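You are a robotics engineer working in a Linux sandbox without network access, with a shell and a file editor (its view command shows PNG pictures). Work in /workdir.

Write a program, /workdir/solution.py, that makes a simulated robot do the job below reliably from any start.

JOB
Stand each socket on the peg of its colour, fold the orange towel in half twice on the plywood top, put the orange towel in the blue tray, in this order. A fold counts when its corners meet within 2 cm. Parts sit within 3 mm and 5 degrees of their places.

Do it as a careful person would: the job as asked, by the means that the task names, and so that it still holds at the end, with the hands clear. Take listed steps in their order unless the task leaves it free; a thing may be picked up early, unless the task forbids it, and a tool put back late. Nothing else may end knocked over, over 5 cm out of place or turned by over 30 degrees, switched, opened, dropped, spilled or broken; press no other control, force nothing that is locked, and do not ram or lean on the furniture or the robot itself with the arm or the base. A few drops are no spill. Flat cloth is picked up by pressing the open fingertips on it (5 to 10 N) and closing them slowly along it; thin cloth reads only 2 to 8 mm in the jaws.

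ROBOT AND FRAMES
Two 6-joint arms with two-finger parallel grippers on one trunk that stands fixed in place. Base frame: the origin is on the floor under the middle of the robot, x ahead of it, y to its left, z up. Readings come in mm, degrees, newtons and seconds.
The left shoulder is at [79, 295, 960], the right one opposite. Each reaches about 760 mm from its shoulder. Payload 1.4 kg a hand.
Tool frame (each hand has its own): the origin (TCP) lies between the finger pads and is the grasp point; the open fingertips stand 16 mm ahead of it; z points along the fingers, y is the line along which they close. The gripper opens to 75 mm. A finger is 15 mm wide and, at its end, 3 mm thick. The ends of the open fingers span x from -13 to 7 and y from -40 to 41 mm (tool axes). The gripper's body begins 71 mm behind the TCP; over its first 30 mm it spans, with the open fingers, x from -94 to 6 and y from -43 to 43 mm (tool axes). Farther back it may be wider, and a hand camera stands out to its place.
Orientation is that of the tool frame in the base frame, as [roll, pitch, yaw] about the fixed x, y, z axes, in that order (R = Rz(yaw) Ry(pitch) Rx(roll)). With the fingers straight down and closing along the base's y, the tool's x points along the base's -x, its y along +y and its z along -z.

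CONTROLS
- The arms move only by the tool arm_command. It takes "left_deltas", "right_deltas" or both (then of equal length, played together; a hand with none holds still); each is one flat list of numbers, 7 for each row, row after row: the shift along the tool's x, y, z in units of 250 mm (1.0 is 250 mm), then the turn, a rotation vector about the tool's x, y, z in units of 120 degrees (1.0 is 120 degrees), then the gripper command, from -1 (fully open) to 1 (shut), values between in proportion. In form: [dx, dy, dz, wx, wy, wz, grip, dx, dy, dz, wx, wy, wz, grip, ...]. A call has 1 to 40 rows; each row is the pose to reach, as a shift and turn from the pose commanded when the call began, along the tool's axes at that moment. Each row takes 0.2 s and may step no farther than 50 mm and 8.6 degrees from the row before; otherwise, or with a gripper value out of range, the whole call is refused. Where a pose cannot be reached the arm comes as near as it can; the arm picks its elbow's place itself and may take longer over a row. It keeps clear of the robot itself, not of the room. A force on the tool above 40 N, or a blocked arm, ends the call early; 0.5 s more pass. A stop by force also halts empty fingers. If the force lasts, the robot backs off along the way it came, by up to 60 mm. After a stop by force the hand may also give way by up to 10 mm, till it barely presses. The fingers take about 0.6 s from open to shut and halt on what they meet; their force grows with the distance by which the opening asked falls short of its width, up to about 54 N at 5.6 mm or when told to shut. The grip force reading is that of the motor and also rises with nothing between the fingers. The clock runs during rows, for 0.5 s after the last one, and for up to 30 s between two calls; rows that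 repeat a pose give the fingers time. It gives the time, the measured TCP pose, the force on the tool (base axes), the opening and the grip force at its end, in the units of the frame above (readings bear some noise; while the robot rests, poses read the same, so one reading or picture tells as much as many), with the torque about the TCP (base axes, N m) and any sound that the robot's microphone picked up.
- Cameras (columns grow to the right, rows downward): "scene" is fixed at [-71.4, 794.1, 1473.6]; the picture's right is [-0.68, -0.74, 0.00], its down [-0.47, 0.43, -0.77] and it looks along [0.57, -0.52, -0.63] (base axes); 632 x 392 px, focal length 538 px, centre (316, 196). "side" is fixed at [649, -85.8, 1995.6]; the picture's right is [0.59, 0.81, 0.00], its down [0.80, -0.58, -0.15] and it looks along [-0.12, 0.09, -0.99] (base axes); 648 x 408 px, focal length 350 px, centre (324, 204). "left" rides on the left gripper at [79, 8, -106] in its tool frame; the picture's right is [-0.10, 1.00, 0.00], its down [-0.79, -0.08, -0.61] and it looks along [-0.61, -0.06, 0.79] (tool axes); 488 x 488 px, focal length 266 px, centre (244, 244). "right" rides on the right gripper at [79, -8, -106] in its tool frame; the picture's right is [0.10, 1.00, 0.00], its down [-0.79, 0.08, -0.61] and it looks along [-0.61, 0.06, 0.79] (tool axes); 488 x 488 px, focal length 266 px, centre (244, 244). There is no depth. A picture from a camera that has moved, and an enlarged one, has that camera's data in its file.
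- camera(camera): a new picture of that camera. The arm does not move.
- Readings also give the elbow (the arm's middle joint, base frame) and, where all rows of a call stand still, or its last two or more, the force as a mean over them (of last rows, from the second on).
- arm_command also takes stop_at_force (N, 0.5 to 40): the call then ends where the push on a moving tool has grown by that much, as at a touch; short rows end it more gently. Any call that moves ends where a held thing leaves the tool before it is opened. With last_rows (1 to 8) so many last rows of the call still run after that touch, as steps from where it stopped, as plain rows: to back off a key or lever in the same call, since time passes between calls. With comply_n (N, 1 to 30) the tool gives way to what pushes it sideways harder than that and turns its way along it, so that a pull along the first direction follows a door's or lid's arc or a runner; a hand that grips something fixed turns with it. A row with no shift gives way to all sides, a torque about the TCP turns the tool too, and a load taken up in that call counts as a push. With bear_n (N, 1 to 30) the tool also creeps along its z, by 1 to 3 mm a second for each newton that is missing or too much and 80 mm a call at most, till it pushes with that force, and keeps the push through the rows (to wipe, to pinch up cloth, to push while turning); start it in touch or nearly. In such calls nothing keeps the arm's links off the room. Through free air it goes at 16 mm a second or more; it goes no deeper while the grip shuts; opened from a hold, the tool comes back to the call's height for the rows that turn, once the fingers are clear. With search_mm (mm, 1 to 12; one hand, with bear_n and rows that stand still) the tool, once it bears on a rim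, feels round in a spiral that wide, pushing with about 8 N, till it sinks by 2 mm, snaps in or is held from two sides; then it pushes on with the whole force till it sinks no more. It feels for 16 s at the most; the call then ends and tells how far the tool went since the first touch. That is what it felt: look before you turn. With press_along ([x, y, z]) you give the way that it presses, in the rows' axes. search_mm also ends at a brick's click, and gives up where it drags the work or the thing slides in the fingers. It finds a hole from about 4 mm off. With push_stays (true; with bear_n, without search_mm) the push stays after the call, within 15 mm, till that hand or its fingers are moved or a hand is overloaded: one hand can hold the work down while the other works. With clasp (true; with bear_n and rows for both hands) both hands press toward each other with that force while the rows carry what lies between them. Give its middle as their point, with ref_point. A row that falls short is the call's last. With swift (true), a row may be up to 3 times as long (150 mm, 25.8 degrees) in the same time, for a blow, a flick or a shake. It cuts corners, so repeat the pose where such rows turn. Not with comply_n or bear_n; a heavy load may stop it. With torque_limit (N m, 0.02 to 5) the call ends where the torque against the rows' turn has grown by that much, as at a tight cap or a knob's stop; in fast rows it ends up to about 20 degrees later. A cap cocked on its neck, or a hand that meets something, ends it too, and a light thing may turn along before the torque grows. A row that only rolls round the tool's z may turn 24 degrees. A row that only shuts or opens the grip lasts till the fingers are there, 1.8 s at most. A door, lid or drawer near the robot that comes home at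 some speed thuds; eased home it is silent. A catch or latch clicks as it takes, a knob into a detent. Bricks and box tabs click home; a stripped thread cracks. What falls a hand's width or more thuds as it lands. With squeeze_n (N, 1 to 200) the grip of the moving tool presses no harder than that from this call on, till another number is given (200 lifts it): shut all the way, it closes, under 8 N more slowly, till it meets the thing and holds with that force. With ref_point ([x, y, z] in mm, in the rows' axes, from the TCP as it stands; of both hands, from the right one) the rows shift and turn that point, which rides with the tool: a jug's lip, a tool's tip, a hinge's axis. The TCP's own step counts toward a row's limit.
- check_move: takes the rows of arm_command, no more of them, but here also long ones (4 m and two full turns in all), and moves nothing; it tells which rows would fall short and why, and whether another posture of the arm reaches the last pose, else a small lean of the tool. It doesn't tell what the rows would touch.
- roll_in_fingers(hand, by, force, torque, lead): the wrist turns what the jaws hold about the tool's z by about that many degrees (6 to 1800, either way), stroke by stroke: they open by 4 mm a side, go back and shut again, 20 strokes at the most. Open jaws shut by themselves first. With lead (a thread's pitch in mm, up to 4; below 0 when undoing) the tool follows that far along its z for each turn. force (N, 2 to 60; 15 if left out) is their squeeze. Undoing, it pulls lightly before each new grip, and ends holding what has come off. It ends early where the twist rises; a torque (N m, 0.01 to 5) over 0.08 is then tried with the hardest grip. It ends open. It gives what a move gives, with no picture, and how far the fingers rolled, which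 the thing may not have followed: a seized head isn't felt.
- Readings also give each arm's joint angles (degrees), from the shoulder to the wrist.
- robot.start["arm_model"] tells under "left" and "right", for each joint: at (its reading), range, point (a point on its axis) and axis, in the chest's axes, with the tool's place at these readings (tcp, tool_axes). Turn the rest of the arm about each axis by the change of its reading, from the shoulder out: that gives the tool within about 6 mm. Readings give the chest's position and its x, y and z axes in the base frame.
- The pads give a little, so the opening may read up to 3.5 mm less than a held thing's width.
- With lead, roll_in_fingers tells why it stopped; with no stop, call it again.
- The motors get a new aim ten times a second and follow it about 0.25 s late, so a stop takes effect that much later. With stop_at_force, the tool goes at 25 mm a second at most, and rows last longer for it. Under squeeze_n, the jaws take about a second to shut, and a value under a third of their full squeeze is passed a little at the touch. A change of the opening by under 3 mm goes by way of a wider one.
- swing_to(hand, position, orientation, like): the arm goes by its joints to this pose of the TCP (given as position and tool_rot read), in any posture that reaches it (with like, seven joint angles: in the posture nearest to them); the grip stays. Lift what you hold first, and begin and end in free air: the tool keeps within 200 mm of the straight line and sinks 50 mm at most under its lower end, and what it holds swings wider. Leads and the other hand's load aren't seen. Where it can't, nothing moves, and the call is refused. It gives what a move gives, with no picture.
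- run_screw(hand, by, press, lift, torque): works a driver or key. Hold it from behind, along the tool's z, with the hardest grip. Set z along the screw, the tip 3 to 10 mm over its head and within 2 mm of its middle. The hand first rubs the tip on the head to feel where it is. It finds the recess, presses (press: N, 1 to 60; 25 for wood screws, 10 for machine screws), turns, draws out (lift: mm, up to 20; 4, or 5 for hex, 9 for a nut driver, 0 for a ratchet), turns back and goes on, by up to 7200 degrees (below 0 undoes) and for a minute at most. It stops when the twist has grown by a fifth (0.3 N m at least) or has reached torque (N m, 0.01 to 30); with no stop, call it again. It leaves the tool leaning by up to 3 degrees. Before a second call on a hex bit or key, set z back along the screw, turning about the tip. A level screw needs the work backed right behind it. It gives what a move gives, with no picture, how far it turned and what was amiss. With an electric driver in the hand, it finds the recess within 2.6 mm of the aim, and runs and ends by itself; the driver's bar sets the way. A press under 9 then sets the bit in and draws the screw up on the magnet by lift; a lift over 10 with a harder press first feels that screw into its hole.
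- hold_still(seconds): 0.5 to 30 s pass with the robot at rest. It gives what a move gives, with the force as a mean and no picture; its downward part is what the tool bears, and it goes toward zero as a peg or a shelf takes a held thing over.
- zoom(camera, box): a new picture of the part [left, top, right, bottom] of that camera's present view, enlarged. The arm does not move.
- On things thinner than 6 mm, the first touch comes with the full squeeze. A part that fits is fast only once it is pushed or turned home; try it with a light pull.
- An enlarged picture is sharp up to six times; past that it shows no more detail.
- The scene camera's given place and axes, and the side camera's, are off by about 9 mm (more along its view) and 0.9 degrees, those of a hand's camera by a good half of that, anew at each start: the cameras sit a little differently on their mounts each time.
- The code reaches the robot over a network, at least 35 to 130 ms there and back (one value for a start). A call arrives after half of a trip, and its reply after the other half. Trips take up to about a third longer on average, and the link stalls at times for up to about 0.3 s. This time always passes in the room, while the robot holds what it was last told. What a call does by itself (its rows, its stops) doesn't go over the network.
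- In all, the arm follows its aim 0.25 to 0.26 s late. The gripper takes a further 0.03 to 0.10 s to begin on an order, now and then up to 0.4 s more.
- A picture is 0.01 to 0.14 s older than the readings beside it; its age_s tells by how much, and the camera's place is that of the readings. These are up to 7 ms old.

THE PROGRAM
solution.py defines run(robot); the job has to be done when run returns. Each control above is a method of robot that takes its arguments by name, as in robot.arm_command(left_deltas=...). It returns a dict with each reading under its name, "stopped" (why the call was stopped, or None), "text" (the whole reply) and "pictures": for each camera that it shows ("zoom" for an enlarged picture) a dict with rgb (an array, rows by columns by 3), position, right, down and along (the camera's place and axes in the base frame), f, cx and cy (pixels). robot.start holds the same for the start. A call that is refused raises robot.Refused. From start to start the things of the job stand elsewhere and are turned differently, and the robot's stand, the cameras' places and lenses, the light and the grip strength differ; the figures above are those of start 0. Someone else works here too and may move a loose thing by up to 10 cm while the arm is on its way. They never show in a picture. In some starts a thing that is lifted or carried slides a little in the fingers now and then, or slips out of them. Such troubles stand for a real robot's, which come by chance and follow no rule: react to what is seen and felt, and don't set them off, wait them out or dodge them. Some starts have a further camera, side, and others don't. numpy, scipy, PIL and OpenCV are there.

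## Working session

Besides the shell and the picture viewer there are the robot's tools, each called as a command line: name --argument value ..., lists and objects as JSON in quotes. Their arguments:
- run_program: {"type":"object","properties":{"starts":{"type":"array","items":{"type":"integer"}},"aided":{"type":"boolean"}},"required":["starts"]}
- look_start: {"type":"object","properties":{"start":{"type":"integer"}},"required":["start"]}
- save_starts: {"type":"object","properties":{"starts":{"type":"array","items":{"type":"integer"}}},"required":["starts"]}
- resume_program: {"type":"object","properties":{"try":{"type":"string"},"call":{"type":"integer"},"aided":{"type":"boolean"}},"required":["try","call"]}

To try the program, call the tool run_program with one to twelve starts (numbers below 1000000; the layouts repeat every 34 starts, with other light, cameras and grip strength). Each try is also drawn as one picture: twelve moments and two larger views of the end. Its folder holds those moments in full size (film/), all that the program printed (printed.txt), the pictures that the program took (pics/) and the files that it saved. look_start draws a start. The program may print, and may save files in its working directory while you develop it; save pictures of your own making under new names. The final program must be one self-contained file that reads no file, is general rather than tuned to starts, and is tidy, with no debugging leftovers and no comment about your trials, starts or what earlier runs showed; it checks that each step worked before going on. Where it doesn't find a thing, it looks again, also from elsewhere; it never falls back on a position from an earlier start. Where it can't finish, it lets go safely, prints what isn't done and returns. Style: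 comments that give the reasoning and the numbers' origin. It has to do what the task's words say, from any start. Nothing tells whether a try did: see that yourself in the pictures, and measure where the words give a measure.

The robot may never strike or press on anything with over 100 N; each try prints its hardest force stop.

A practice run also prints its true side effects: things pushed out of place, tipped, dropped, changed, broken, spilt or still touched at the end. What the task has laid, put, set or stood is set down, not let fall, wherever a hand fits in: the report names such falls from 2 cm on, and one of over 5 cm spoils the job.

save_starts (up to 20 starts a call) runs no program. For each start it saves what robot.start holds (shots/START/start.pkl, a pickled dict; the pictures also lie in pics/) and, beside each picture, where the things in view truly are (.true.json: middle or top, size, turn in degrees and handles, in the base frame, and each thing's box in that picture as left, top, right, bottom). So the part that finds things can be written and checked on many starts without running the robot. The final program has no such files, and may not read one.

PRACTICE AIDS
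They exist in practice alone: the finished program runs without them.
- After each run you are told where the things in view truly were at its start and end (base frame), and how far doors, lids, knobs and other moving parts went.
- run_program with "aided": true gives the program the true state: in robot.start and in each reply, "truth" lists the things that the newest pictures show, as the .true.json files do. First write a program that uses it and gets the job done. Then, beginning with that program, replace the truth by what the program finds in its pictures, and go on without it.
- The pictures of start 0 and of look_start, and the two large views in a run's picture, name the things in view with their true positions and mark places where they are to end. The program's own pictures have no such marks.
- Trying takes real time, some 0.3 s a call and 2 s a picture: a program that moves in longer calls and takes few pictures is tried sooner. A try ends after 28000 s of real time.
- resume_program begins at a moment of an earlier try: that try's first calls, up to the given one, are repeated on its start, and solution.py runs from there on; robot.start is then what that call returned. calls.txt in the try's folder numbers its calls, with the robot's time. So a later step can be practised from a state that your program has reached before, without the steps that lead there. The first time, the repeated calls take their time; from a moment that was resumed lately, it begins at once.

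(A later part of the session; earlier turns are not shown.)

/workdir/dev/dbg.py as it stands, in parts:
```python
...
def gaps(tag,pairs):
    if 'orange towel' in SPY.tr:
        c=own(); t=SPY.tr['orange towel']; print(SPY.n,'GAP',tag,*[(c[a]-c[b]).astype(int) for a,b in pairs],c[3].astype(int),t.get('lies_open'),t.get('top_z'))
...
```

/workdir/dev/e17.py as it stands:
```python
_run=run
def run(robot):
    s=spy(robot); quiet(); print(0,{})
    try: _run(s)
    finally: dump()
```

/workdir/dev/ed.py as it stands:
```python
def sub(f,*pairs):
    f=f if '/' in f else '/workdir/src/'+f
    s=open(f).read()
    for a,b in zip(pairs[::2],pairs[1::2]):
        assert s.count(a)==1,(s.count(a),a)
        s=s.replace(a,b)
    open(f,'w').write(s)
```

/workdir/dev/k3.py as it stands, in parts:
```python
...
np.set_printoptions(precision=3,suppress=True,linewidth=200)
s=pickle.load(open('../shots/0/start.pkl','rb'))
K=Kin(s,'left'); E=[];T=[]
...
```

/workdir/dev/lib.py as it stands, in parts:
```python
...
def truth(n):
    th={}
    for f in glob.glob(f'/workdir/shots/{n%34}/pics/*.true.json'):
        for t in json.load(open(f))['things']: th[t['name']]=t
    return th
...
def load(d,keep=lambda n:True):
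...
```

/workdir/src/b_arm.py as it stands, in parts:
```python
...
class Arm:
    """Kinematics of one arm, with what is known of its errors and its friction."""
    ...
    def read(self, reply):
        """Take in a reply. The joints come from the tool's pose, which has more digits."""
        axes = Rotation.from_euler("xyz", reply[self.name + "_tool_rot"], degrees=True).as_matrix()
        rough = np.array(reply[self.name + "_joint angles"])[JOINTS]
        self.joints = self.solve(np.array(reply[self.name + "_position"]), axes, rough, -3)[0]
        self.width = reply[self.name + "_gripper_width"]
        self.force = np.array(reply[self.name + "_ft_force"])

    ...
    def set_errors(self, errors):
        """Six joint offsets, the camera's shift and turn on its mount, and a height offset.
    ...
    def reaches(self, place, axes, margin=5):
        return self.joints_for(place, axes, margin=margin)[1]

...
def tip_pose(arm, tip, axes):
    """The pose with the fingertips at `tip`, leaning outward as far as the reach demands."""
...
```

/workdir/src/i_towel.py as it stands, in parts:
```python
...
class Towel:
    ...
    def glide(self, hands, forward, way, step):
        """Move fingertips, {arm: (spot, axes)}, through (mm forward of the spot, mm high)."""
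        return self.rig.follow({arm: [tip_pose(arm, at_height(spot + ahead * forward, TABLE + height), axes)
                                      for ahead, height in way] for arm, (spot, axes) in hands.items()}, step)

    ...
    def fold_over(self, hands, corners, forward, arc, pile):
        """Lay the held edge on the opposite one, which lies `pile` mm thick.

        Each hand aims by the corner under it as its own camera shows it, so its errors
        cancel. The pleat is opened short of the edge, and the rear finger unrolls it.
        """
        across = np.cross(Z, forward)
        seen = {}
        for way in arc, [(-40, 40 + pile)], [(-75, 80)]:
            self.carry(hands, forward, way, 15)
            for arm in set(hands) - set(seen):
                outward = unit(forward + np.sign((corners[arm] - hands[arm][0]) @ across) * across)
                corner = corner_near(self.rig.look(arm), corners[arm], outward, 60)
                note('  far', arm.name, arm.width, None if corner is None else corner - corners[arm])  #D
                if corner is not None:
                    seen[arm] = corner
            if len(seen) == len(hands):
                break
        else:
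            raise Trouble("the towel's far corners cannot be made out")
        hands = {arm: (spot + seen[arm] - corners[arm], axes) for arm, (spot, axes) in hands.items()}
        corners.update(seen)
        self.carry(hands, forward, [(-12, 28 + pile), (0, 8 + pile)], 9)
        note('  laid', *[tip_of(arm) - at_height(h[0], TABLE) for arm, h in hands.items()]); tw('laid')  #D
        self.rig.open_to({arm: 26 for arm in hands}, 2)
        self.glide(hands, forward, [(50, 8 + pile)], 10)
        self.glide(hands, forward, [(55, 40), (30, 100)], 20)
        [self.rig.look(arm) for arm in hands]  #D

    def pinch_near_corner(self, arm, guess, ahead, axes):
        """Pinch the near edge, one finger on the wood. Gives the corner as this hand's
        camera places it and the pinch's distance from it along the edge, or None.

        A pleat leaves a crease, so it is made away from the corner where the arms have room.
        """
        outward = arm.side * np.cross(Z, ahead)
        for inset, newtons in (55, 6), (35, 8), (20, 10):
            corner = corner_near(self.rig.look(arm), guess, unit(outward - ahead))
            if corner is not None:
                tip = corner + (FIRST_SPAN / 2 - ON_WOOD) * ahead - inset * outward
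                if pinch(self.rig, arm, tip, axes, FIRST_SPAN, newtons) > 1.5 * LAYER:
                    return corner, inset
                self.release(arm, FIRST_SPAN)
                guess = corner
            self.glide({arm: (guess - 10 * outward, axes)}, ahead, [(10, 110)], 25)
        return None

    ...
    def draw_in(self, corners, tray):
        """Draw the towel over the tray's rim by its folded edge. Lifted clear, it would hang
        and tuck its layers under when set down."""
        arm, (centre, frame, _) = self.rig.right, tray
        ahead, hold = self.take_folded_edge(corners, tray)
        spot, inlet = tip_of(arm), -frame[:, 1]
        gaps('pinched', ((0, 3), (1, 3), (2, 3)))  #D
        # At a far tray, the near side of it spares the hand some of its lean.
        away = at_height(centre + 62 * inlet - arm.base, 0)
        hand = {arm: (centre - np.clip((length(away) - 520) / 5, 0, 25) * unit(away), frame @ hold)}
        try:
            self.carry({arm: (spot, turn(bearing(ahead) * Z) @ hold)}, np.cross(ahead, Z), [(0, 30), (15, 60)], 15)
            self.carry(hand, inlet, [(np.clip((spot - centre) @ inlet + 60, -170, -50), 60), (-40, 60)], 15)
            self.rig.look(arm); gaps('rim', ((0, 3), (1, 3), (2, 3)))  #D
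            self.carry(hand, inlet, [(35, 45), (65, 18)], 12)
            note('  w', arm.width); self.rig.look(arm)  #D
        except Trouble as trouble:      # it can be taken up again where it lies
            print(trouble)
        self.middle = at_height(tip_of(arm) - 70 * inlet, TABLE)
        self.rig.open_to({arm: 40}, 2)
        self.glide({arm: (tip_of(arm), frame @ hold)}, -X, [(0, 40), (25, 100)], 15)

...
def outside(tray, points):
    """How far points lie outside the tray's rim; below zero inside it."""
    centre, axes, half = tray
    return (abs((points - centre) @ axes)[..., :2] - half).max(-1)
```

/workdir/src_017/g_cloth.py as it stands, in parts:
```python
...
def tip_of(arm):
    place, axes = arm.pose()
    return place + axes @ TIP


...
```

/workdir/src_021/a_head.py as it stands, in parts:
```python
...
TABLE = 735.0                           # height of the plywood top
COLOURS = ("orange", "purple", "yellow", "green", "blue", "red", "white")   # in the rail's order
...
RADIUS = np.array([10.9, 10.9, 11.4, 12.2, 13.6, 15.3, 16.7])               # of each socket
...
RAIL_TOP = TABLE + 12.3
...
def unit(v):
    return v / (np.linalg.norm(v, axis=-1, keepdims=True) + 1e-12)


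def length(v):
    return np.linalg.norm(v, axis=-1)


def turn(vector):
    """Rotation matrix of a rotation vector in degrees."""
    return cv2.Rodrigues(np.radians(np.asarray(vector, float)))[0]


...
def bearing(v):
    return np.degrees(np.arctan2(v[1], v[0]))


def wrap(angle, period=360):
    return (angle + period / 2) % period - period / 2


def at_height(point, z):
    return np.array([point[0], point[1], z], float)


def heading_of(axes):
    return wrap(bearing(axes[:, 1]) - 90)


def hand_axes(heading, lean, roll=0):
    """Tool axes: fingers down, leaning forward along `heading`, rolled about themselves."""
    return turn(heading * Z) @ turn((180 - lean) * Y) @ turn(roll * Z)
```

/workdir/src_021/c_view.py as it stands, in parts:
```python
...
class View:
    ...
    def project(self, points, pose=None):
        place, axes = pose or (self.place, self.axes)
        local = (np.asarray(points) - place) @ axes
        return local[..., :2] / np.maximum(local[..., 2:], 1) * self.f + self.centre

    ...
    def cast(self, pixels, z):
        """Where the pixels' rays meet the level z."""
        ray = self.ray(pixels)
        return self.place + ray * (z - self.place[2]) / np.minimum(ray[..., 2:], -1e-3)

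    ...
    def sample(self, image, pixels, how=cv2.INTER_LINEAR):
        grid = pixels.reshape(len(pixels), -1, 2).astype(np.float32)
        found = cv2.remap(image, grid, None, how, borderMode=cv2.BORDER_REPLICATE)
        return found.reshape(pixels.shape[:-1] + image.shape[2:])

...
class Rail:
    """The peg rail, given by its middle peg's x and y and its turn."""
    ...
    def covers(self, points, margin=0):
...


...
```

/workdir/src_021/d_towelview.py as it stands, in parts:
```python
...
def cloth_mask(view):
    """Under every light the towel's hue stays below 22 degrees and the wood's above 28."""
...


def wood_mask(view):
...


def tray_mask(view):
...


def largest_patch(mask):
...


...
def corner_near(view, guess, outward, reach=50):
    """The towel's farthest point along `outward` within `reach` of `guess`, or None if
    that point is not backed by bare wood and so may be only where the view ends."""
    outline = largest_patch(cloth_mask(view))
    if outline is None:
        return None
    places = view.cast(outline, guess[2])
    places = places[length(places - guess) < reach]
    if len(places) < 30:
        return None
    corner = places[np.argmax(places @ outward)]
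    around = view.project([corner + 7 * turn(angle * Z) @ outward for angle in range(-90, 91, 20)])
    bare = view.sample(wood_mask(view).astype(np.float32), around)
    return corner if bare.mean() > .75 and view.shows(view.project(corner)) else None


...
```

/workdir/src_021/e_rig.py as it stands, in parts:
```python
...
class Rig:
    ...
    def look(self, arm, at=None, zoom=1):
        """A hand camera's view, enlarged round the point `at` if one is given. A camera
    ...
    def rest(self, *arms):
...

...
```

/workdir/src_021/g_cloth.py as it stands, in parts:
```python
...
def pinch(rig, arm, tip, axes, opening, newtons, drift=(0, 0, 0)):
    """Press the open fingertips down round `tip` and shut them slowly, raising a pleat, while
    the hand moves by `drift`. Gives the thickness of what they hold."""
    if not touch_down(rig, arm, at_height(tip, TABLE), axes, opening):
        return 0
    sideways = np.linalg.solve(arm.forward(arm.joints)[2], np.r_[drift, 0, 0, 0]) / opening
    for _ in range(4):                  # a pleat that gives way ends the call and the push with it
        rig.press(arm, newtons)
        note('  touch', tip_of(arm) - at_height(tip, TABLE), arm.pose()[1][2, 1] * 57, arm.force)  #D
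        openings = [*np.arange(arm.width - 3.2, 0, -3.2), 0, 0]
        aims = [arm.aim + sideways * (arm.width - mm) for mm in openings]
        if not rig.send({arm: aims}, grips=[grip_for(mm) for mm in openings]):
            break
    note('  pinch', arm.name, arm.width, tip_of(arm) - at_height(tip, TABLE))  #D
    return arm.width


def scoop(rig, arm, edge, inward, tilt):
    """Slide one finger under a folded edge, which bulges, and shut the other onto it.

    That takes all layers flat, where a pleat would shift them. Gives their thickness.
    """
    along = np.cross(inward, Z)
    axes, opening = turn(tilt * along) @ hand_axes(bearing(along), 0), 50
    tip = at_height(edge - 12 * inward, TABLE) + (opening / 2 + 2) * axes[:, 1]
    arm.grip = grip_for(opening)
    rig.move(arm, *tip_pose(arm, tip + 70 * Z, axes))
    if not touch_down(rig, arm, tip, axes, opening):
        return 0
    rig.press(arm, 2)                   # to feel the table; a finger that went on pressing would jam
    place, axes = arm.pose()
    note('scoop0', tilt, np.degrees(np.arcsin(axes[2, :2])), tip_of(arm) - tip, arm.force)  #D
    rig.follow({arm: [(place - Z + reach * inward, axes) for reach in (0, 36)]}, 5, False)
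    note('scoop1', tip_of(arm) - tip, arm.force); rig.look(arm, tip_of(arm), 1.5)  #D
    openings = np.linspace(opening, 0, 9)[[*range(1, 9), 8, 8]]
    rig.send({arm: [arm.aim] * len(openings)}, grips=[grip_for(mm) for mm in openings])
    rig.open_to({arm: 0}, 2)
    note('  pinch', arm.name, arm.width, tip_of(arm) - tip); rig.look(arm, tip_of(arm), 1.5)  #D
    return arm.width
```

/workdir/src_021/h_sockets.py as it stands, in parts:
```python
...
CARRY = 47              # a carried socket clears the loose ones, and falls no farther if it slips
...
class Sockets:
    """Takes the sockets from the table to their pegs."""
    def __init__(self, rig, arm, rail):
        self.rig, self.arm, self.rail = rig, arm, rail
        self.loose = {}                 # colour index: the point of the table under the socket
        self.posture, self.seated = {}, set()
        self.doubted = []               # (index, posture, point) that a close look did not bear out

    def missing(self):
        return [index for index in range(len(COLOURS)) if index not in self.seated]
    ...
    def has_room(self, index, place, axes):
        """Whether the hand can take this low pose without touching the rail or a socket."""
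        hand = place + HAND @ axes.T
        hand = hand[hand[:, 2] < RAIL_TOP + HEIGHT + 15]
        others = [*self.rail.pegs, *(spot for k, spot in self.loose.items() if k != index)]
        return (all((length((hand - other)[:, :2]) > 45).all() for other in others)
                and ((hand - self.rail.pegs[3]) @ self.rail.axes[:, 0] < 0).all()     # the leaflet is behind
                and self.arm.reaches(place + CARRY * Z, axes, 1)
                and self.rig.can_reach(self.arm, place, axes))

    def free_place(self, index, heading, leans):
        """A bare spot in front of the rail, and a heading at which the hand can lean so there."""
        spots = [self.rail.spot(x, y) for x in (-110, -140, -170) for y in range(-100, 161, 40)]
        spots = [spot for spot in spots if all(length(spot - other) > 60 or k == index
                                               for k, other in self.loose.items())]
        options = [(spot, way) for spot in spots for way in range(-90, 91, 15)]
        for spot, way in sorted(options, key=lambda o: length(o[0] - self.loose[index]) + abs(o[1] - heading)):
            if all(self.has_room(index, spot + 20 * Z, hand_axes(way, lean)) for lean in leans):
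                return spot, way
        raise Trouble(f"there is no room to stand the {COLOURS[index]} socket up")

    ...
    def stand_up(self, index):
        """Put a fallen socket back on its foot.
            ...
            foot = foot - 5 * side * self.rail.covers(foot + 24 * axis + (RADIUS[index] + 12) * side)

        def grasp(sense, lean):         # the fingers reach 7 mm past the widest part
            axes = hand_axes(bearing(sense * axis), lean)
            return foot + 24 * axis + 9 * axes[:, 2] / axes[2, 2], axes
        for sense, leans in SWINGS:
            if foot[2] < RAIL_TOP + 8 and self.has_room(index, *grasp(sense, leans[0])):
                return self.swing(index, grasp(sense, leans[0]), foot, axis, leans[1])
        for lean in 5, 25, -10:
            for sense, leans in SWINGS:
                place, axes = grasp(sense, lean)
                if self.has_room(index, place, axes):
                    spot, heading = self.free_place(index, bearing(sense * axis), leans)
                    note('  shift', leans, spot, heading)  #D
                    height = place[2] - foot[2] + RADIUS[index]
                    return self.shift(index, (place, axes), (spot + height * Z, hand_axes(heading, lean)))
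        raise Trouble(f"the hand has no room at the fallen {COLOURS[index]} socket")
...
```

View /workdir/view/a.png

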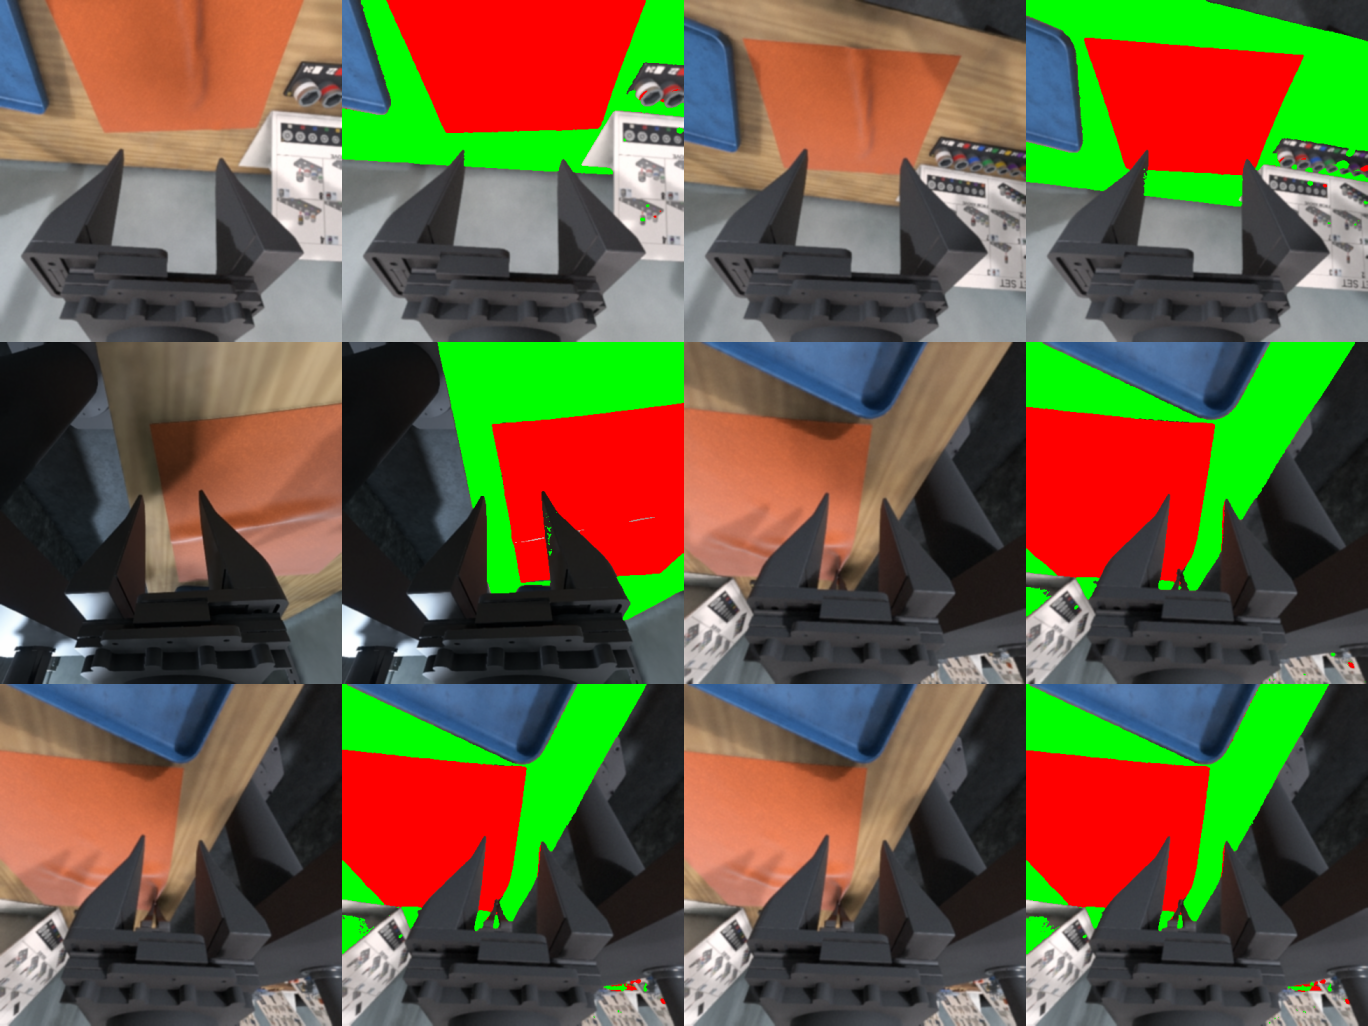

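```bash
cd /workdir && cat > /tmp/e.py <<'E'
exec(open('/workdir/dev/ed.py').read())
sub('d_towelview.py',
'''    that point is not backed by bare wood and so may be only where the view ends."""''',
'''    neither wood nor the tray lies beyond that point, so that a finger may hide the rest."""''',
'''    bare = view.sample(wood_mask(view).astype(np.float32), around)''',
'''    bare = view.sample((wood_mask(view) | tray_mask(view)).astype(np.float32), around)''')
sub('i_towel.py',
'''            self.glide({arm: (guess - 10 * outward, axes)}, ahead, [(10, 110)], 25)''',
'''            self.glide({arm: (guess - (2 * inset - 60) * outward, axes)}, ahead, [(10, 105)], 25)''')
E
python3 /tmp/e.py; cat > /tmp/q.py <<'E'
exec(open('/workdir/dev/lib.py').read())
st,arms,V=load('022_start192',keep=lambda n:170<=n<=227)
for v in V:
    if v.l['arm']=='right' and v.l['width']<50:
        c=np.array(v.l['truth']['orange towel']['own_corners'][1],float); o=unit(np.array([-.8,-1,0]))
        outline=largest_patch(cloth_mask(v)); P=v.cast(outline,737); P=P[length(P-c)<50]; k=P[np.argmax(P@o)]
        around=v.project([k+7*turn(a*Z)@o for a in range(-90,91,20)])
        print(v.n,k-c,corner_near(v,c,o),v.sample(wood_mask(v).astype(np.float32),around).round(1),v.sample(tray_mask(v).astype(np.float32),around).round(1))
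D=[]
for n in range(34):
    t=truth(n); c=np.array(t['orange towel']['own_corners']); y=t['blue tray']; m=np.array(y.get('top') or y['centre'])
    pts=c[1]+np.outer(np.linspace(0,1,50),c[2]-c[1]); ax=turn(wrap(y['yaw'],90)*Z)
    o=outside((m,ax,np.array([130,135])),pts); D.append((round(o[0]),round(o.min()),n))
print(sorted(D))
E
python3 /tmp/q.py
```

```text
177 [-2.68 -2.36  1.  ] [ 342.15 -292.97  736.  ] [1.  1.  1.  1.  1.  0.9 0.  0.  0.  0. ] [0. 0. 0. 0. 0. 0. 0. 1. 1. 0.]
179 [-2.84 -2.05  1.  ] None [1. 1. 1. 1. 1. 1. 0. 0. 0. 0.] [0.  0.  0.  0.  0.  0.  0.  0.5 0.6 0. ]
181 [-2.7  -2.61  1.  ] [ 342.17 -293.21  736.  ] [1. 1. 1. 1. 1. 1. 0. 0. 0. 0.] [0.  0.  0.  0.  0.  0.  0.  1.  0.6 0. ]
197 [-2.17 -4.04  1.  ] [ 342.66 -296.64  736.  ] [1. 1. 1. 1. 0. 0. 0. 0. 0. 0.] [0. 0. 0. 0. 0. 1. 1. 1. 1. 1.]
199 [-2.92 -3.01  1.  ] [ 341.93 -295.61  736.  ] [1. 1. 1. 1. 1. 0. 0. 0. 0. 0.] [0. 0. 0. 0. 0. 0. 1. 1. 1. 1.]
201 [-1.9  -3.52  1.  ] [ 342.97 -296.14  736.  ] [1.  1.  1.  1.  0.8 0.  0.  0.  0.  0. ] [0.  0.  0.  0.  0.  0.4 1.  1.  1.  1. ]
217 [-1.54 -2.88  1.  ] [ 341.25 -296.5   736.  ] [1. 1. 1. 1. 0. 0. 0. 0. 0. 0.] [0. 0. 0. 0. 0. 1. 1. 1. 1. 1.]
219 [-2.64 -2.46  1.  ] [ 340.17 -296.05  736.  ] [1. 1. 1. 1. 1. 0. 0. 0. 0. 0.] [0.  0.  0.  0.  0.  0.1 1.  1.  1.  1. ]
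221 [-1.94 -2.52  1.  ] [ 340.89 -296.12  736.  ] [1. 1. 1. 1. 1. 0. 0. 0. 0. 0.] [0.  0.  0.  0.  0.  0.1 1.  1.  1.  1. ]
[(14, 14, 22), (28, 25, 13), (31, 31, 6), (34, 34, 11), (36, 35, 28), (36, 36, 10), (37, 37, 1), (40, 30, 4), (42, 42, 14), (42, 42, 15), (47, 47, 2), (54, 37, 31), (59, 37, 16), (61, 61, 33), (62, 62, 19), (65, 22, 7), (65, 36, 24), (68, 41, 32), (70, 36, 29), (71, 16, 3), (71, 58, 21), (74, 36, 27), (79, 38, 5), (83, 77, 20), (85, 78, 0), (85, 85, 23), (90, 57, 30), (92, 8, 25), (97, 37, 17), (103, 41, 26), (105, 33, 18), (114, 38, 9), (140, 24, 8), (150, 25, 12)]
```

```bash
cd /workdir && cat > /tmp/e.py <<'E'
exec(open('/workdir/dev/ed.py').read())
sub('d_towelview.py',
'''    bare = view.sample((wood_mask(view) | tray_mask(view)).astype(np.float32), around)
    return corner if bare.mean() > .75''',
'''    bare = cv2.morphologyEx((wood_mask(view) | tray_mask(view)).astype(np.float32), cv2.MORPH_CLOSE, np.ones((7, 7)))
    return corner if view.sample(bare, around).mean() > .75''')
sub('h_sockets.py',
'''        """A bare spot in front of the rail, and a heading at which the hand can lean so there."""
''','''        """A bare spot in front of the rail, and a heading at which the hand can lean so there.

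        A socket comes to lie up to 10 mm and 8 degrees off, so room to spare is preferred.
        """
''',
'''        for spot, way in sorted(options, key=lambda o: length(o[0] - self.loose[index]) + abs(o[1] - heading)):
            if all(self.has_room(index, spot + 20 * Z, hand_axes(way, lean)) for lean in leans):
                return spot, way
''','''        options.sort(key=lambda o: length(o[0] - self.loose[index]) + abs(o[1] - heading)
                     + 100 * self.used.count((index, o[1])))
        for spares in ((12, 8), (12, -8), (-8, 0)), ((0, 0),):
            for spot, way in options:
                if all(self.has_room(index, spot + [mm, 0, 20], hand_axes(way + angle, lean))
                       for lean in sorted(leans) for mm, angle in spares):
                    self.used.append((index, way))
                    return spot, way
''',
'''a close look did not bear out
''','''a close look did not bear out
        self.used = []                  # (index, heading) at which a fallen socket was laid down
''')
E
python3 /tmp/e.py; python3 /tmp/q.py | head -9 | cut -c1-60; sed -n 1,200p dev/mock.py | cut -c1-220 | head -120
```

```text
177 [-2.68 -2.36  1.  ] [ 342.15 -292.97  736.  ] [1.  1.  1
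179 [-2.84 -2.05  1.  ] [ 342.03 -292.64  736.  ] [1. 1. 1. 
181 [-2.7  -2.61  1.  ] [ 342.17 -293.21  736.  ] [1. 1. 1. 
197 [-2.17 -4.04  1.  ] [ 342.66 -296.64  736.  ] [1. 1. 1. 
199 [-2.92 -3.01  1.  ] [ 341.93 -295.61  736.  ] [1. 1. 1. 
201 [-1.9  -3.52  1.  ] [ 342.97 -296.14  736.  ] [1.  1.  1
217 [-1.54 -2.88  1.  ] [ 341.25 -296.5   736.  ] [1. 1. 1. 
219 [-2.64 -2.46  1.  ] [ 340.17 -296.05  736.  ] [1. 1. 1. 
221 [-1.94 -2.52  1.  ] [ 340.89 -296.12  736.  ] [1. 1. 1. 
# crude stand-in robot, only to shake out exceptions
import sys,pickle,os,time,importlib.util,numpy as np
from scipy.spatial.transform import Rotation
spec=importlib.util.spec_from_file_location('S','/workdir/solution.py'); S=importlib.util.module_from_spec(spec); spec.loader.exec_module(S)
import json,glob
n=int(sys.argv[1]) if len(sys.argv)>1 else 0
th={t['name']:t for f in glob.glob(f'/workdir/shots/{n}/pics/*.true.json') for t in json.load(open(f))['things']}
RGB=np.array([[230,100,25],[140,60,180],[230,185,30],[40,160,50],[40,80,190],[200,30,25],[235,235,235]],float)
X,Y,Z=np.eye(3)
class Mock:
    class Refused(Exception): pass
    def __init__(s):
        s.start=pickle.load(open(f'/workdir/shots/{n}/start.pkl','rb')); s.start['truth']=list(th.values())
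        s.arms={k:S.Arm(s.start,k) for k in('left','right')}; s.pose={k:a.forward(a.joints)[:2] for k,a in s.arms.items()}; s.w={k:75. for k in s.arms}
        T=th['plywood top']['top']; s.rail=S.Rail([T[0]-26,T[1]+342,0]); s.t=0; s.calls=0; s.pics=0
        s.sock=[[np.array(th[c+' banded socket']['centre'])-19*Z,Z] for c in S.COLOURS]; s.held=None
        s.towel=np.array(th['orange towel']['own_corners']); s.folds=0; t=th['blue tray']; s.tray=np.array(t.get('top') or t['centre']),S.turn(t['yaw']*Z)
    def reply(s):
        r=dict(stopped=None,text='every row is in reach',t=s.t)
        for k,a in s.arms.items():
            p,R=s.pose[k]; r.update({k+'_position':p,k+'_tool_rot':Rotation.from_matrix(R).as_euler('xyz',True),k+'_joint angles':np.insert(a.joints,2,0),k+'_gripper_width':s.w[k],k+'_ft_force':[0,0,0]})
        return r
    def drop(s,i):
        f,a=s.sock[i]
        if a[2]>.8: s.sock[i]=[S.at_height(f,S.RAIL_TOP if S.length(f-s.rail.pegs[i])<20 else 735),Z]
        else: s.sock[i]=[S.at_height(f,735+S.RADIUS[i]),S.unit(a*[1,1,0])]
    def check_move(s,**k): return s.reply()
    def hold_still(s,**k): return s.reply()
    def arm_command(s,**kw):
        s.calls+=1
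        for k,a in s.arms.items():
            if k+'_deltas' not in kw: continue
            rows=np.reshape(kw[k+'_deltas'],(-1,7)); p0,R0=s.pose[k]; assert len(rows)<=40
            for r in rows:
                p,R=p0+R0@r[:3]*250,R0@S.turn(r[3:6]*120); assert S.length(p-s.pose[k][0])<=50 and S.length(S.turn_vector(R.T@s.pose[k][1]))<=8.6
                s.pose[k]=p,R; a.joints,ok=a.solve(p,R,a.joints)
                if not ok: print('unreachable',k,p,a.joints)
            w=(1-r[6])*37.5
            if k=='left' and s.held and w>2*S.RADIUS[s.held[0]]: s.drop(s.held[0]); s.held=None
            if k=='left' and w<5 and not s.held:
                for i,(f,ax) in enumerate(s.sock):
                    if S.length(f+30*ax-p)<18: s.held=i,R.T@(f-p)*[1,0,1],R.T@ax
            if k=='left' and s.held: i,f,ax=s.held; s.sock[i]=[p+R@f,R@ax]; w=2*S.RADIUS[i]-1
            elif w<1 and(p[2]<765 or 0<s.w[k]<9): w=(2.4,4.8,7.5,7.5)[s.folds]
            elif k=='right' and 0<s.w[k]<9 and w>9:
                s.folds+=1
                c,h=((p+[-45,132,0],(80,185)),(p+[-10,-55,0],(80,92)),(s.tray[0],(80,92)))[min(s.folds,3)-1]
                s.towel=np.array([[c[0]+a_*h[0],c[1]+b*h[1],736] for a_,b in((-1,1),(-1,-1),(1,-1),(1,1))])
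            s.w[k]=w
        if not s.folds and all(0<w<9 for w in s.w.values()) and p[2]>870 and not hasattr(s,'dragged'):
            s.dragged=1; c=(s.pose['left'][0]+s.pose['right'][0])/2+[130,0,0]; s.towel=np.array([[c[0]+a_*90,c[1]+b*185,736] for a_,b in((-1,1),(-1,-1),(1,-1),(1,1))])
        s.t+=.2*len(rows)+.6
        return s.reply()
    def camera(s,camera): return s.zoom(camera,None)
    def zoom(s,camera,box):
        s.pics+=1; P=dict(s.start['pictures'][camera]); H,W=P['rgb'].shape[:2]
        if camera in s.arms:
            a=s.arms[camera]; P['position'],A=a.camera(a.joints,0); P['right'],P['down'],P['along']=A.T
        if box: z=W/(box[2]-box[0]); P['f']*=z; P['cx']=(P['cx']-box[0])*z; P['cy']=(P['cy']-box[1])*z
        o=np.array(P['position']); u,v=np.meshgrid(np.arange(2*W)/2+.25,np.arange(2*H)/2+.25)
        d=(np.stack([(u-P['cx'])/P['f'],(v-P['cy'])/P['f'],u*0+1],-1)@np.array([P['right'],P['down'],P['along']])).astype(np.float32)
        hit=lambda z:o+d*((z-o[2])/np.minimum(d[...,2:],-1e-3)); im=np.zeros(d.shape)+[185,150,95]
        g=hit(736); m=True
        for a,b in zip(s.towel,np.roll(s.towel,-1,0)): m=m&((g-a)@np.cross(Z,b-a)>0)
        im[(abs((hit(765)-s.tray[0])@s.tray[1])[...,:2]<132).all(-1)]=[55,100,150]; im[m]=[205,90,45]
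        g=hit(S.RAIL_TOP); m=(abs(g-s.rail.pegs[3]+12*X)[...,:2]<[36,145]).all(-1); c=np.zeros((m.sum(),3))+30
        for l,col in zip(s.rail.labels,RGB): c[(abs(g[m]-l)[:,:2]<6.1).all(-1)]=col
        im[m]=c; dn=d/np.linalg.norm(d,axis=-1,keepdims=True)
        for i in sorted(range(7),key=lambda i:-S.length(s.sock[i][0]-o)):
            f,ax=s.sock[i]; e=f+19*ax-o; m=dn@S.unit(e)>np.cos(30/S.length(e)); D=dn[m]; c=im[m]; R=S.RADIUS[i]
            w=o-f; Dp=D-np.outer(D@ax,ax); wp=w-(w@ax)*ax; A=(Dp**2).sum(1); B=Dp@wp; q=B*B-A*(wp@wp-R*R); t=(-B-np.sqrt(abs(q)))/A; h=w@ax+t*(D@ax)
            c[(q>0)&(h>0)&(h<38)]=[120,100,75] if ax[2]>.7 else [100,100,105]; c[(q>0)&(h>16)&(h<28.3)]=RGB[i]
            for e in(0,38):
                if (w@ax-e)*(e-19)>0: r=S.length(wp+((e-w@ax)/(D@ax))[:,None]*Dp); c[r<R]=150; c[r<.72*R]=40
            im[m]=c
        if camera in s.arms: p,R=s.pose[camera]; P['position']=p+R@s.arms[camera].lens
        P['rgb']=im.reshape(H,2,W,2,3).mean((1,3)).astype(np.uint8)
        return dict(pictures={'zoom' if box else camera:P})
os.makedirs(f'/tmp/mock{n}',exist_ok=True); os.chdir(f'/tmp/mock{n}'); S.dump=lambda:0; S.FRICTION*=1e-3; S.PLAY*=0; S.STIFFNESS*=100
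m=Mock(); S.fingertip_pixels=lambda v:v.project(S.FINGERTIPS,(v.arm.lens,v.arm.lens_axes))
S.Towel.lies_at=lambda *a,f=S.Towel.lies_at:f(*a) and False
if len(sys.argv)>2: exec(sys.argv[2])
t=time.time(); open('out.txt','w'); S.run(m); print(open('out.txt').read()); print('sim',m.t,'calls',m.calls,'pics',m.pics,'real',time.time()-t)
```

```bash
cd /workdir && cat > dev/su.py <<'E'
exec(open('/workdir/dev/lib.py').read())
import sys,collections,time
note=lambda *a:0; tsock=lambda k:np.zeros(3)
rng=np.random.default_rng(int(sys.argv[1])); start=pickle.load(open('shots/0/start.pkl','rb'))
class R:
    calls=0
    def can_reach(s,arm,p,a):
        ok=arm.reaches(p,a); s.calls+=ok; return ok
    def look_at(s,*a,**k): return None
res=collections.Counter(); t0=time.time()
while time.time()-t0<float(sys.argv[2]):
    arm=Arm(start,'left'); e=np.zeros(13); e[3:6]=rng.normal([1,0,0],[3,1.7,2.7]); arm.set_errors(e)
    T=rng.choice([480,530,580,630]),rng.choice([-120,-70,-20,30,80]); rail=Rail([T[0]-26,T[1]+342,0]); rig=R(); S=Sockets(rig,arm,rail); k=rng.integers(7)
    x,y=rng.uniform(-200,-25),rng.uniform(-180,230); mid=rail.spot(x,y); ax=turn(rng.uniform(0,360)*Z)@X
    if rail.covers(mid,10) and not rail.covers(mid): continue
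    mid[2]=(RAIL_TOP if rail.covers(mid) else TABLE)+RADIUS[k]; st=[mid-19*ax,ax]; log=[]
    lying_socket=lambda *a:(st[0],st[1],1)
    def shift(i,a,b):
        for p,q in(a,b): tip_pose(arm,p+85*Z,hand_axes(heading_of(q),5))
        M=b[1]@a[1].T; f=b[0]+M@(st[0]-a[0]); n=M@st[1]; log.append((b[0][:2].round().tolist(),round(heading_of(b[1]))))
        if n[2]>.8: st[1]=Z
        else: st[:]=at_height(f+rng.normal(0,4,3),TABLE+RADIUS[k]),turn(rng.normal(0,4)*Z)@unit(n*[1,1,0])
    S.shift=shift; out=None
    for step in range(1,8):
        S.loose={k:at_height(st[0]+19*st[1],TABLE)}
        try: S.stand_up(k)
        except Trouble as t: out=str(t).replace(COLOURS[k],''); break
        if st[1][2]==1: out=step; break
    res[out]+=1
    if out not in(1,2): print(out,T,e[3:6].round(),round(x),round(y),mid.round(),round(bearing(ax)),log,rig.calls)
print(res)
E
export OMP_NUM_THREADS=1 OPENBLAS_NUM_THREADS=1; (python3 dev/su.py 1 150 > /tmp/a.txt &  python3 dev/su.py 2 150 > /tmp/b.txt; wait); cat /tmp/a.txt /tmp/b.txt | sed 's/np.int64//g' | cut -c1-220 | tail -40
```

```text
the hand has no room at the fallen  socket ((630), (80)) [0. 1. 3.] -36 217 [568. 639. 750.] 5 [] 0
the left arm does not reach far enough ((480), (-20)) [ 1. -0. -2.] -131 117 [323. 439. 746.] 155 [] 4
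the left arm does not reach far enough ((530), (-120)) [ 1. -3. -1.] -97 201 [407. 423. 746.] 141 [] 4
the left arm does not reach far enough ((630), (80)) [ 0.  1. -1.] -122 61 [482. 483. 747.] 148 [] 4
the left arm does not reach far enough ((480), (-120)) [ 3.  1. -1.] -177 -65 [277. 157. 746.] 132 [([284.0, 162.0], -75)] 11
the left arm does not reach far enough ((480), (-20)) [1. 1. 0.] -183 -106 [271. 216. 746.] -170 [([284.0, 222.0], -60)] 15
the hand has no room at the fallen  socket ((630), (80)) [ 3. -1. -1.] -70 184 [534. 606. 746.] -62 [] 0
the left arm does not reach far enough ((630), (-70)) [1. 2. 1.] -177 -165 [427. 107. 746.] -153 [] 4
the left arm does not reach far enough ((480), (-20)) [-1.  3.  1.] -168 -129 [286. 193. 752.] 107 [] 4
the left arm does not reach far enough ((630), (-120)) [4. 1. 1.] -77 12 [527. 234. 749.] -129 [] 4
the left arm does not reach far enough ((630), (-20)) [4. 4. 3.] -51 194 [553. 516. 750.] 150 [] 4
the left arm does not reach far enough ((480), (-70)) [-1. -1.  2.] -176 123 [278. 395. 746.] 153 [] 4
the left arm does not reach far enough ((480), (-70)) [-3.  1. -2.] -87 -82 [367. 190. 746.] -150 [] 4
the left arm does not reach far enough ((530), (-70)) [ 6. -1. -1.] -168 65 [336. 337. 750.] -119 [] 5
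the left arm does not reach far enough ((580), (-20)) [ 6.  1. -1.] -165 214 [389. 536. 746.] -83 [] 8
the left arm does not reach far enough ((530), (-120)) [ 0. -1.  2.] -163 24 [341. 246. 746.] -137 [] 4
the left arm does not reach far enough ((480), (-20)) [ 0. -1.  4.] -60 -53 [394. 269. 746.] 125 [] 4
the left arm does not reach far enough ((530), (-120)) [-2.  0.  0.] -125 62 [379. 284. 746.] 125 [] 4
the left arm does not reach far enough ((480), (30)) [-2.  1. -2.] -199 -143 [255. 229. 750.] -180 [([284.0, 272.0], -60)] 12
the left arm does not reach far enough ((630), (-20)) [-1. -1. -0.] -78 -163 [526. 159. 746.] 105 [] 4
the hand has no room at the fallen  socket ((630), (80)) [1. 2. 0.] -34 198 [570. 620. 750.] -72 [] 0
the left arm does not reach far enough ((530), (-120)) [-0. -3. -3.] -101 -67 [403. 155. 749.] -152 [] 4
the left arm does not reach far enough ((580), (-70)) [-0. -1. -4.] -181 -21 [373. 251. 749.] -137 [] 4
the left arm does not reach far enough ((480), (-70)) [ 2. -0. -3.] -96 26 [358. 298. 746.] -128 [] 5
the left arm does not reach far enough ((630), (-120)) [ 5. -3.  1.] -151 -150 [453.  72. 746.] 91 [] 4
the left arm does not reach far enough ((530), (-120)) [-1.  3.  1.] -146 16 [358. 238. 746.] -133 [] 4
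the left arm does not reach far enough ((580), (-120)) [4. 2. 2.] -157 -54 [397. 168. 752.] 111 [] 4
the left arm does not reach far enough ((530), (30)) [ 5. -2. -1.] -132 -162 [372. 210. 752.] -148 [] 4
the left arm does not reach far enough ((580), (30)) [2. 1. 3.] -199 166 [355. 538. 749.] 166 [] 4
the left arm does not reach far enough ((480), (-120)) [ 5.  2. -0.] -150 -32 [304. 190. 746.] 108 [] 4
the left arm does not reach far enough ((580), (80)) [ 4.  1. -1.] -34 43 [520. 465. 764.] -177 [([414.0, 482.0], 90)] 18
the left arm does not reach far enough ((530), (30)) [ 2.  1. -0.] -126 -115 [378. 257. 746.] -137 [] 4
the hand has no room at the fallen  socket ((630), (80)) [-2. -3.  3.] -71 124 [533. 546. 746.] 117 [] 0
the left arm does not reach far enough ((480), (-70)) [ 5.  1. -3.] -200 -91 [254. 181. 746.] 106 [] 4
the left arm does not reach far enough ((480), (-120)) [4. 0. 2.] -164 -39 [290. 183. 746.] 112 [] 4
the left arm does not reach far enough ((480), (80)) [-1.  1.  1.] -189 162 [265. 584. 749.] -178 [] 5
the left arm does not reach far enough ((580), (30)) [-3.  1.  4.] -101 -63 [453. 309. 746.] -122 [] 5
the left arm does not reach far enough ((480), (80)) [ 2.  0. -5.] -190 -17 [264. 405. 747.] 157 [] 4
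the left arm does not reach far enough ((630), (30)) [ 0.  2. -3.] -189 -129 [415. 243. 747.] 113 [] 4
Counter({1: 1642, 2: 1184, 'the left arm does not reach far enough': 116, 'the hand has no room at the fallen  socket': 24})
```

```bash
cd /workdir && cat > /tmp/e.py <<'E'
exec(open('/workdir/dev/ed.py').read())
sub('h_sockets.py',
'''                and self.arm.reaches(place + CARRY * Z, axes, 1)
''','''                and abs(wrap(heading_of(axes) - bearing(place - self.arm.base))) < 102     # the wrist's roll
                and self.arm.reaches(place + CARRY * Z, axes, 1)
''')
E
python3 /tmp/e.py; sed -i 's/^    T=rng.choice/    T=rng.choice/; s/rail=Rail(\[T\[0\]-26/T=(T[0],30) if T[0]>560 and T[1]==80 else T; rail=Rail([T[0]-26/' dev/su.py; export OMP_NUM_THREADS=1 OPENBLAS_NUM_THREADS=1; (python3 dev/su.py 1 100 > /tmp/a.txt &  python3 dev/su.py 2 100 > /tmp/b.txt; wait); cat /tmp/a.txt /tmp/b.txt | sed 's/np.int64//g' | cut -c1-220 | tail -30
```

```text
the hand has no room at the fallen  socket ((630), 30) [ 2. -2. -2.] -35 217 [569. 589. 750.] 118 [] 0
the hand has no room at the fallen  socket ((630), (30)) [11.  3. -1.] -36 200 [568. 572. 746.] -42 [] 0
the hand has no room at the fallen  socket ((630), (-20)) [-2. -2.  1.] -63 199 [541. 521. 746.] 117 [] 0
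the hand has no room at the fallen  socket ((630), 30) [-6. -0. -5.] -29 -158 [575. 214. 747.] -83 [] 0
the hand has no room at the fallen  socket ((630), (30)) [ 0.  2. -2.] -66 223 [538. 595. 747.] -69 [] 0
3 ((580), (30)) [ 0. -2. -3.] -117 85 [437. 457. 747.] 52 [([444.0, 472.0], 90), ([414.0, 432.0], 75), ([414.0, 432.0], 60)] 25
3 ((630), (-20)) [ 1. -3.  3.] -94 -178 [510. 144. 752.] -89 [([494.0, 222.0], -90), ([434.0, 222.0], -75), ([434.0, 222.0], -60)] 18
the hand has no room at the fallen  socket ((630), (-120)) [ 2. -2. -1.] -26 -177 [578.  45. 746.] 31 [] 0
the hand has no room at the fallen  socket ((630), (30)) [ 2. -0. -1.] -26 158 [578. 530. 749.] -40 [] 0
Counter({1: 1632, 2: 1034, 'the hand has no room at the fallen  socket': 7, 3: 2})
the hand has no room at the fallen  socket ((630), 30) [ 6. -1.  2.] -35 140 [569. 512. 746.] 119 [] 0
the hand has no room at the fallen  socket ((630), (-70)) [-4. -1. -1.] -51 -137 [553. 135. 747.] -114 [] 0
the hand has no room at the fallen  socket ((630), 30) [ 2.  1. -1.] -34 160 [570. 532. 746.] -79 [] 0
the hand has no room at the fallen  socket ((630), (-120)) [-3.  0.  1.] -86 -168 [518.  54. 749.] 54 [] 0
the hand has no room at the fallen  socket ((630), (30)) [-3.  3.  2.] -27 56 [577. 428. 758.] 84 [] 0
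the hand has no room at the fallen  socket ((630), (-120)) [-3. -0.  0.] -27 -158 [577.  64. 746.] 61 [] 0
the hand has no room at the fallen  socket ((630), (-120)) [-3. -1.  5.] -36 -112 [568. 110. 761.] 68 [] 0
the hand has no room at the fallen  socket ((630), (-70)) [-2.  1. -3.] -42 180 [562. 452. 749.] 104 [] 0
the hand has no room at the fallen  socket ((630), (-120)) [-3. -1. -0.] -31 -128 [573.  94. 763.] 29 [] 0
the hand has no room at the fallen  socket ((630), (-20)) [-3.  2. -0.] -93 229 [511. 551. 747.] -68 [] 0
the hand has no room at the fallen  socket ((630), (-70)) [ 1. -2.  1.] -26 -164 [578. 108. 752.] -120 [] 0
the hand has no room at the fallen  socket ((580), (30)) [-2. -1. -1.] -39 221 [515. 593. 750.] -65 [] 0
the hand has no room at the fallen  socket ((630), 30) [ 3. -0.  1.] -58 203 [546. 575. 746.] 123 [] 0
the hand has no room at the fallen  socket ((630), 30) [0. 1. 3.] -36 217 [568. 589. 750.] 5 [] 0
the hand has no room at the fallen  socket ((630), 30) [ 3. -1. -1.] -70 184 [534. 556. 746.] -62 [] 0
the hand has no room at the fallen  socket ((630), 30) [1. 2. 0.] -34 198 [570. 570. 750.] -72 [] 0
Counter({1: 1556, 2: 1053, 'the hand has no room at the fallen  socket': 16})
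```

```bash
cd /workdir && cat > /tmp/e.py <<'E'
exec(open('/workdir/dev/ed.py').read())
sub('h_sockets.py','for lean in 5, 25, -10:','for lean in 5, 25, -10, 38:')
sub('g_cloth.py',"arm.force); rig.look(arm, tip_of(arm), 1.5)  #D","arm.force)  #D","tip_of(arm) - tip); rig.look(arm, tip_of(arm), 1.5)  #D","tip_of(arm) - tip)  #D")
sub('i_towel.py',"        [self.rig.look(arm) for arm in hands]  #D\n","","self.rig.look(arm); gaps('rim'","gaps('rim'","note('  w', arm.width); self.rig.look(arm)  #D","note('  w', arm.width)  #D")
E
python3 /tmp/e.py; grep -n "#D" src/*.py | grep -E "look|rig\." ; bash dev/mk.sh e17.py; bash dev/mockall.sh 22 29
```

```text
src/e_rig.py:161:            note('swinging', length(place + axes @ arm.lens - picture["position"]))  #D
src/f_survey.py:96:        note('rail' if arm is rig.left else 'cal', [len(s[1]) for s in sightings], arm.errors, misfit)  #D
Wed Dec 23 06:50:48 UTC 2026
22 0 126 check {0, 1, 2, 3, 4, 5, 6} 212 inside [398.7 222. 252.2 428.5] 234 inside [-36.7 -27.6 -37.4 -28. ]
29 0 126 check {0, 1, 2, 3, 4, 5, 6} 208 inside [437.8 258.1 249.8 429.5] 230 inside [-37.7 -45.7 -37.5 -45.9]
```

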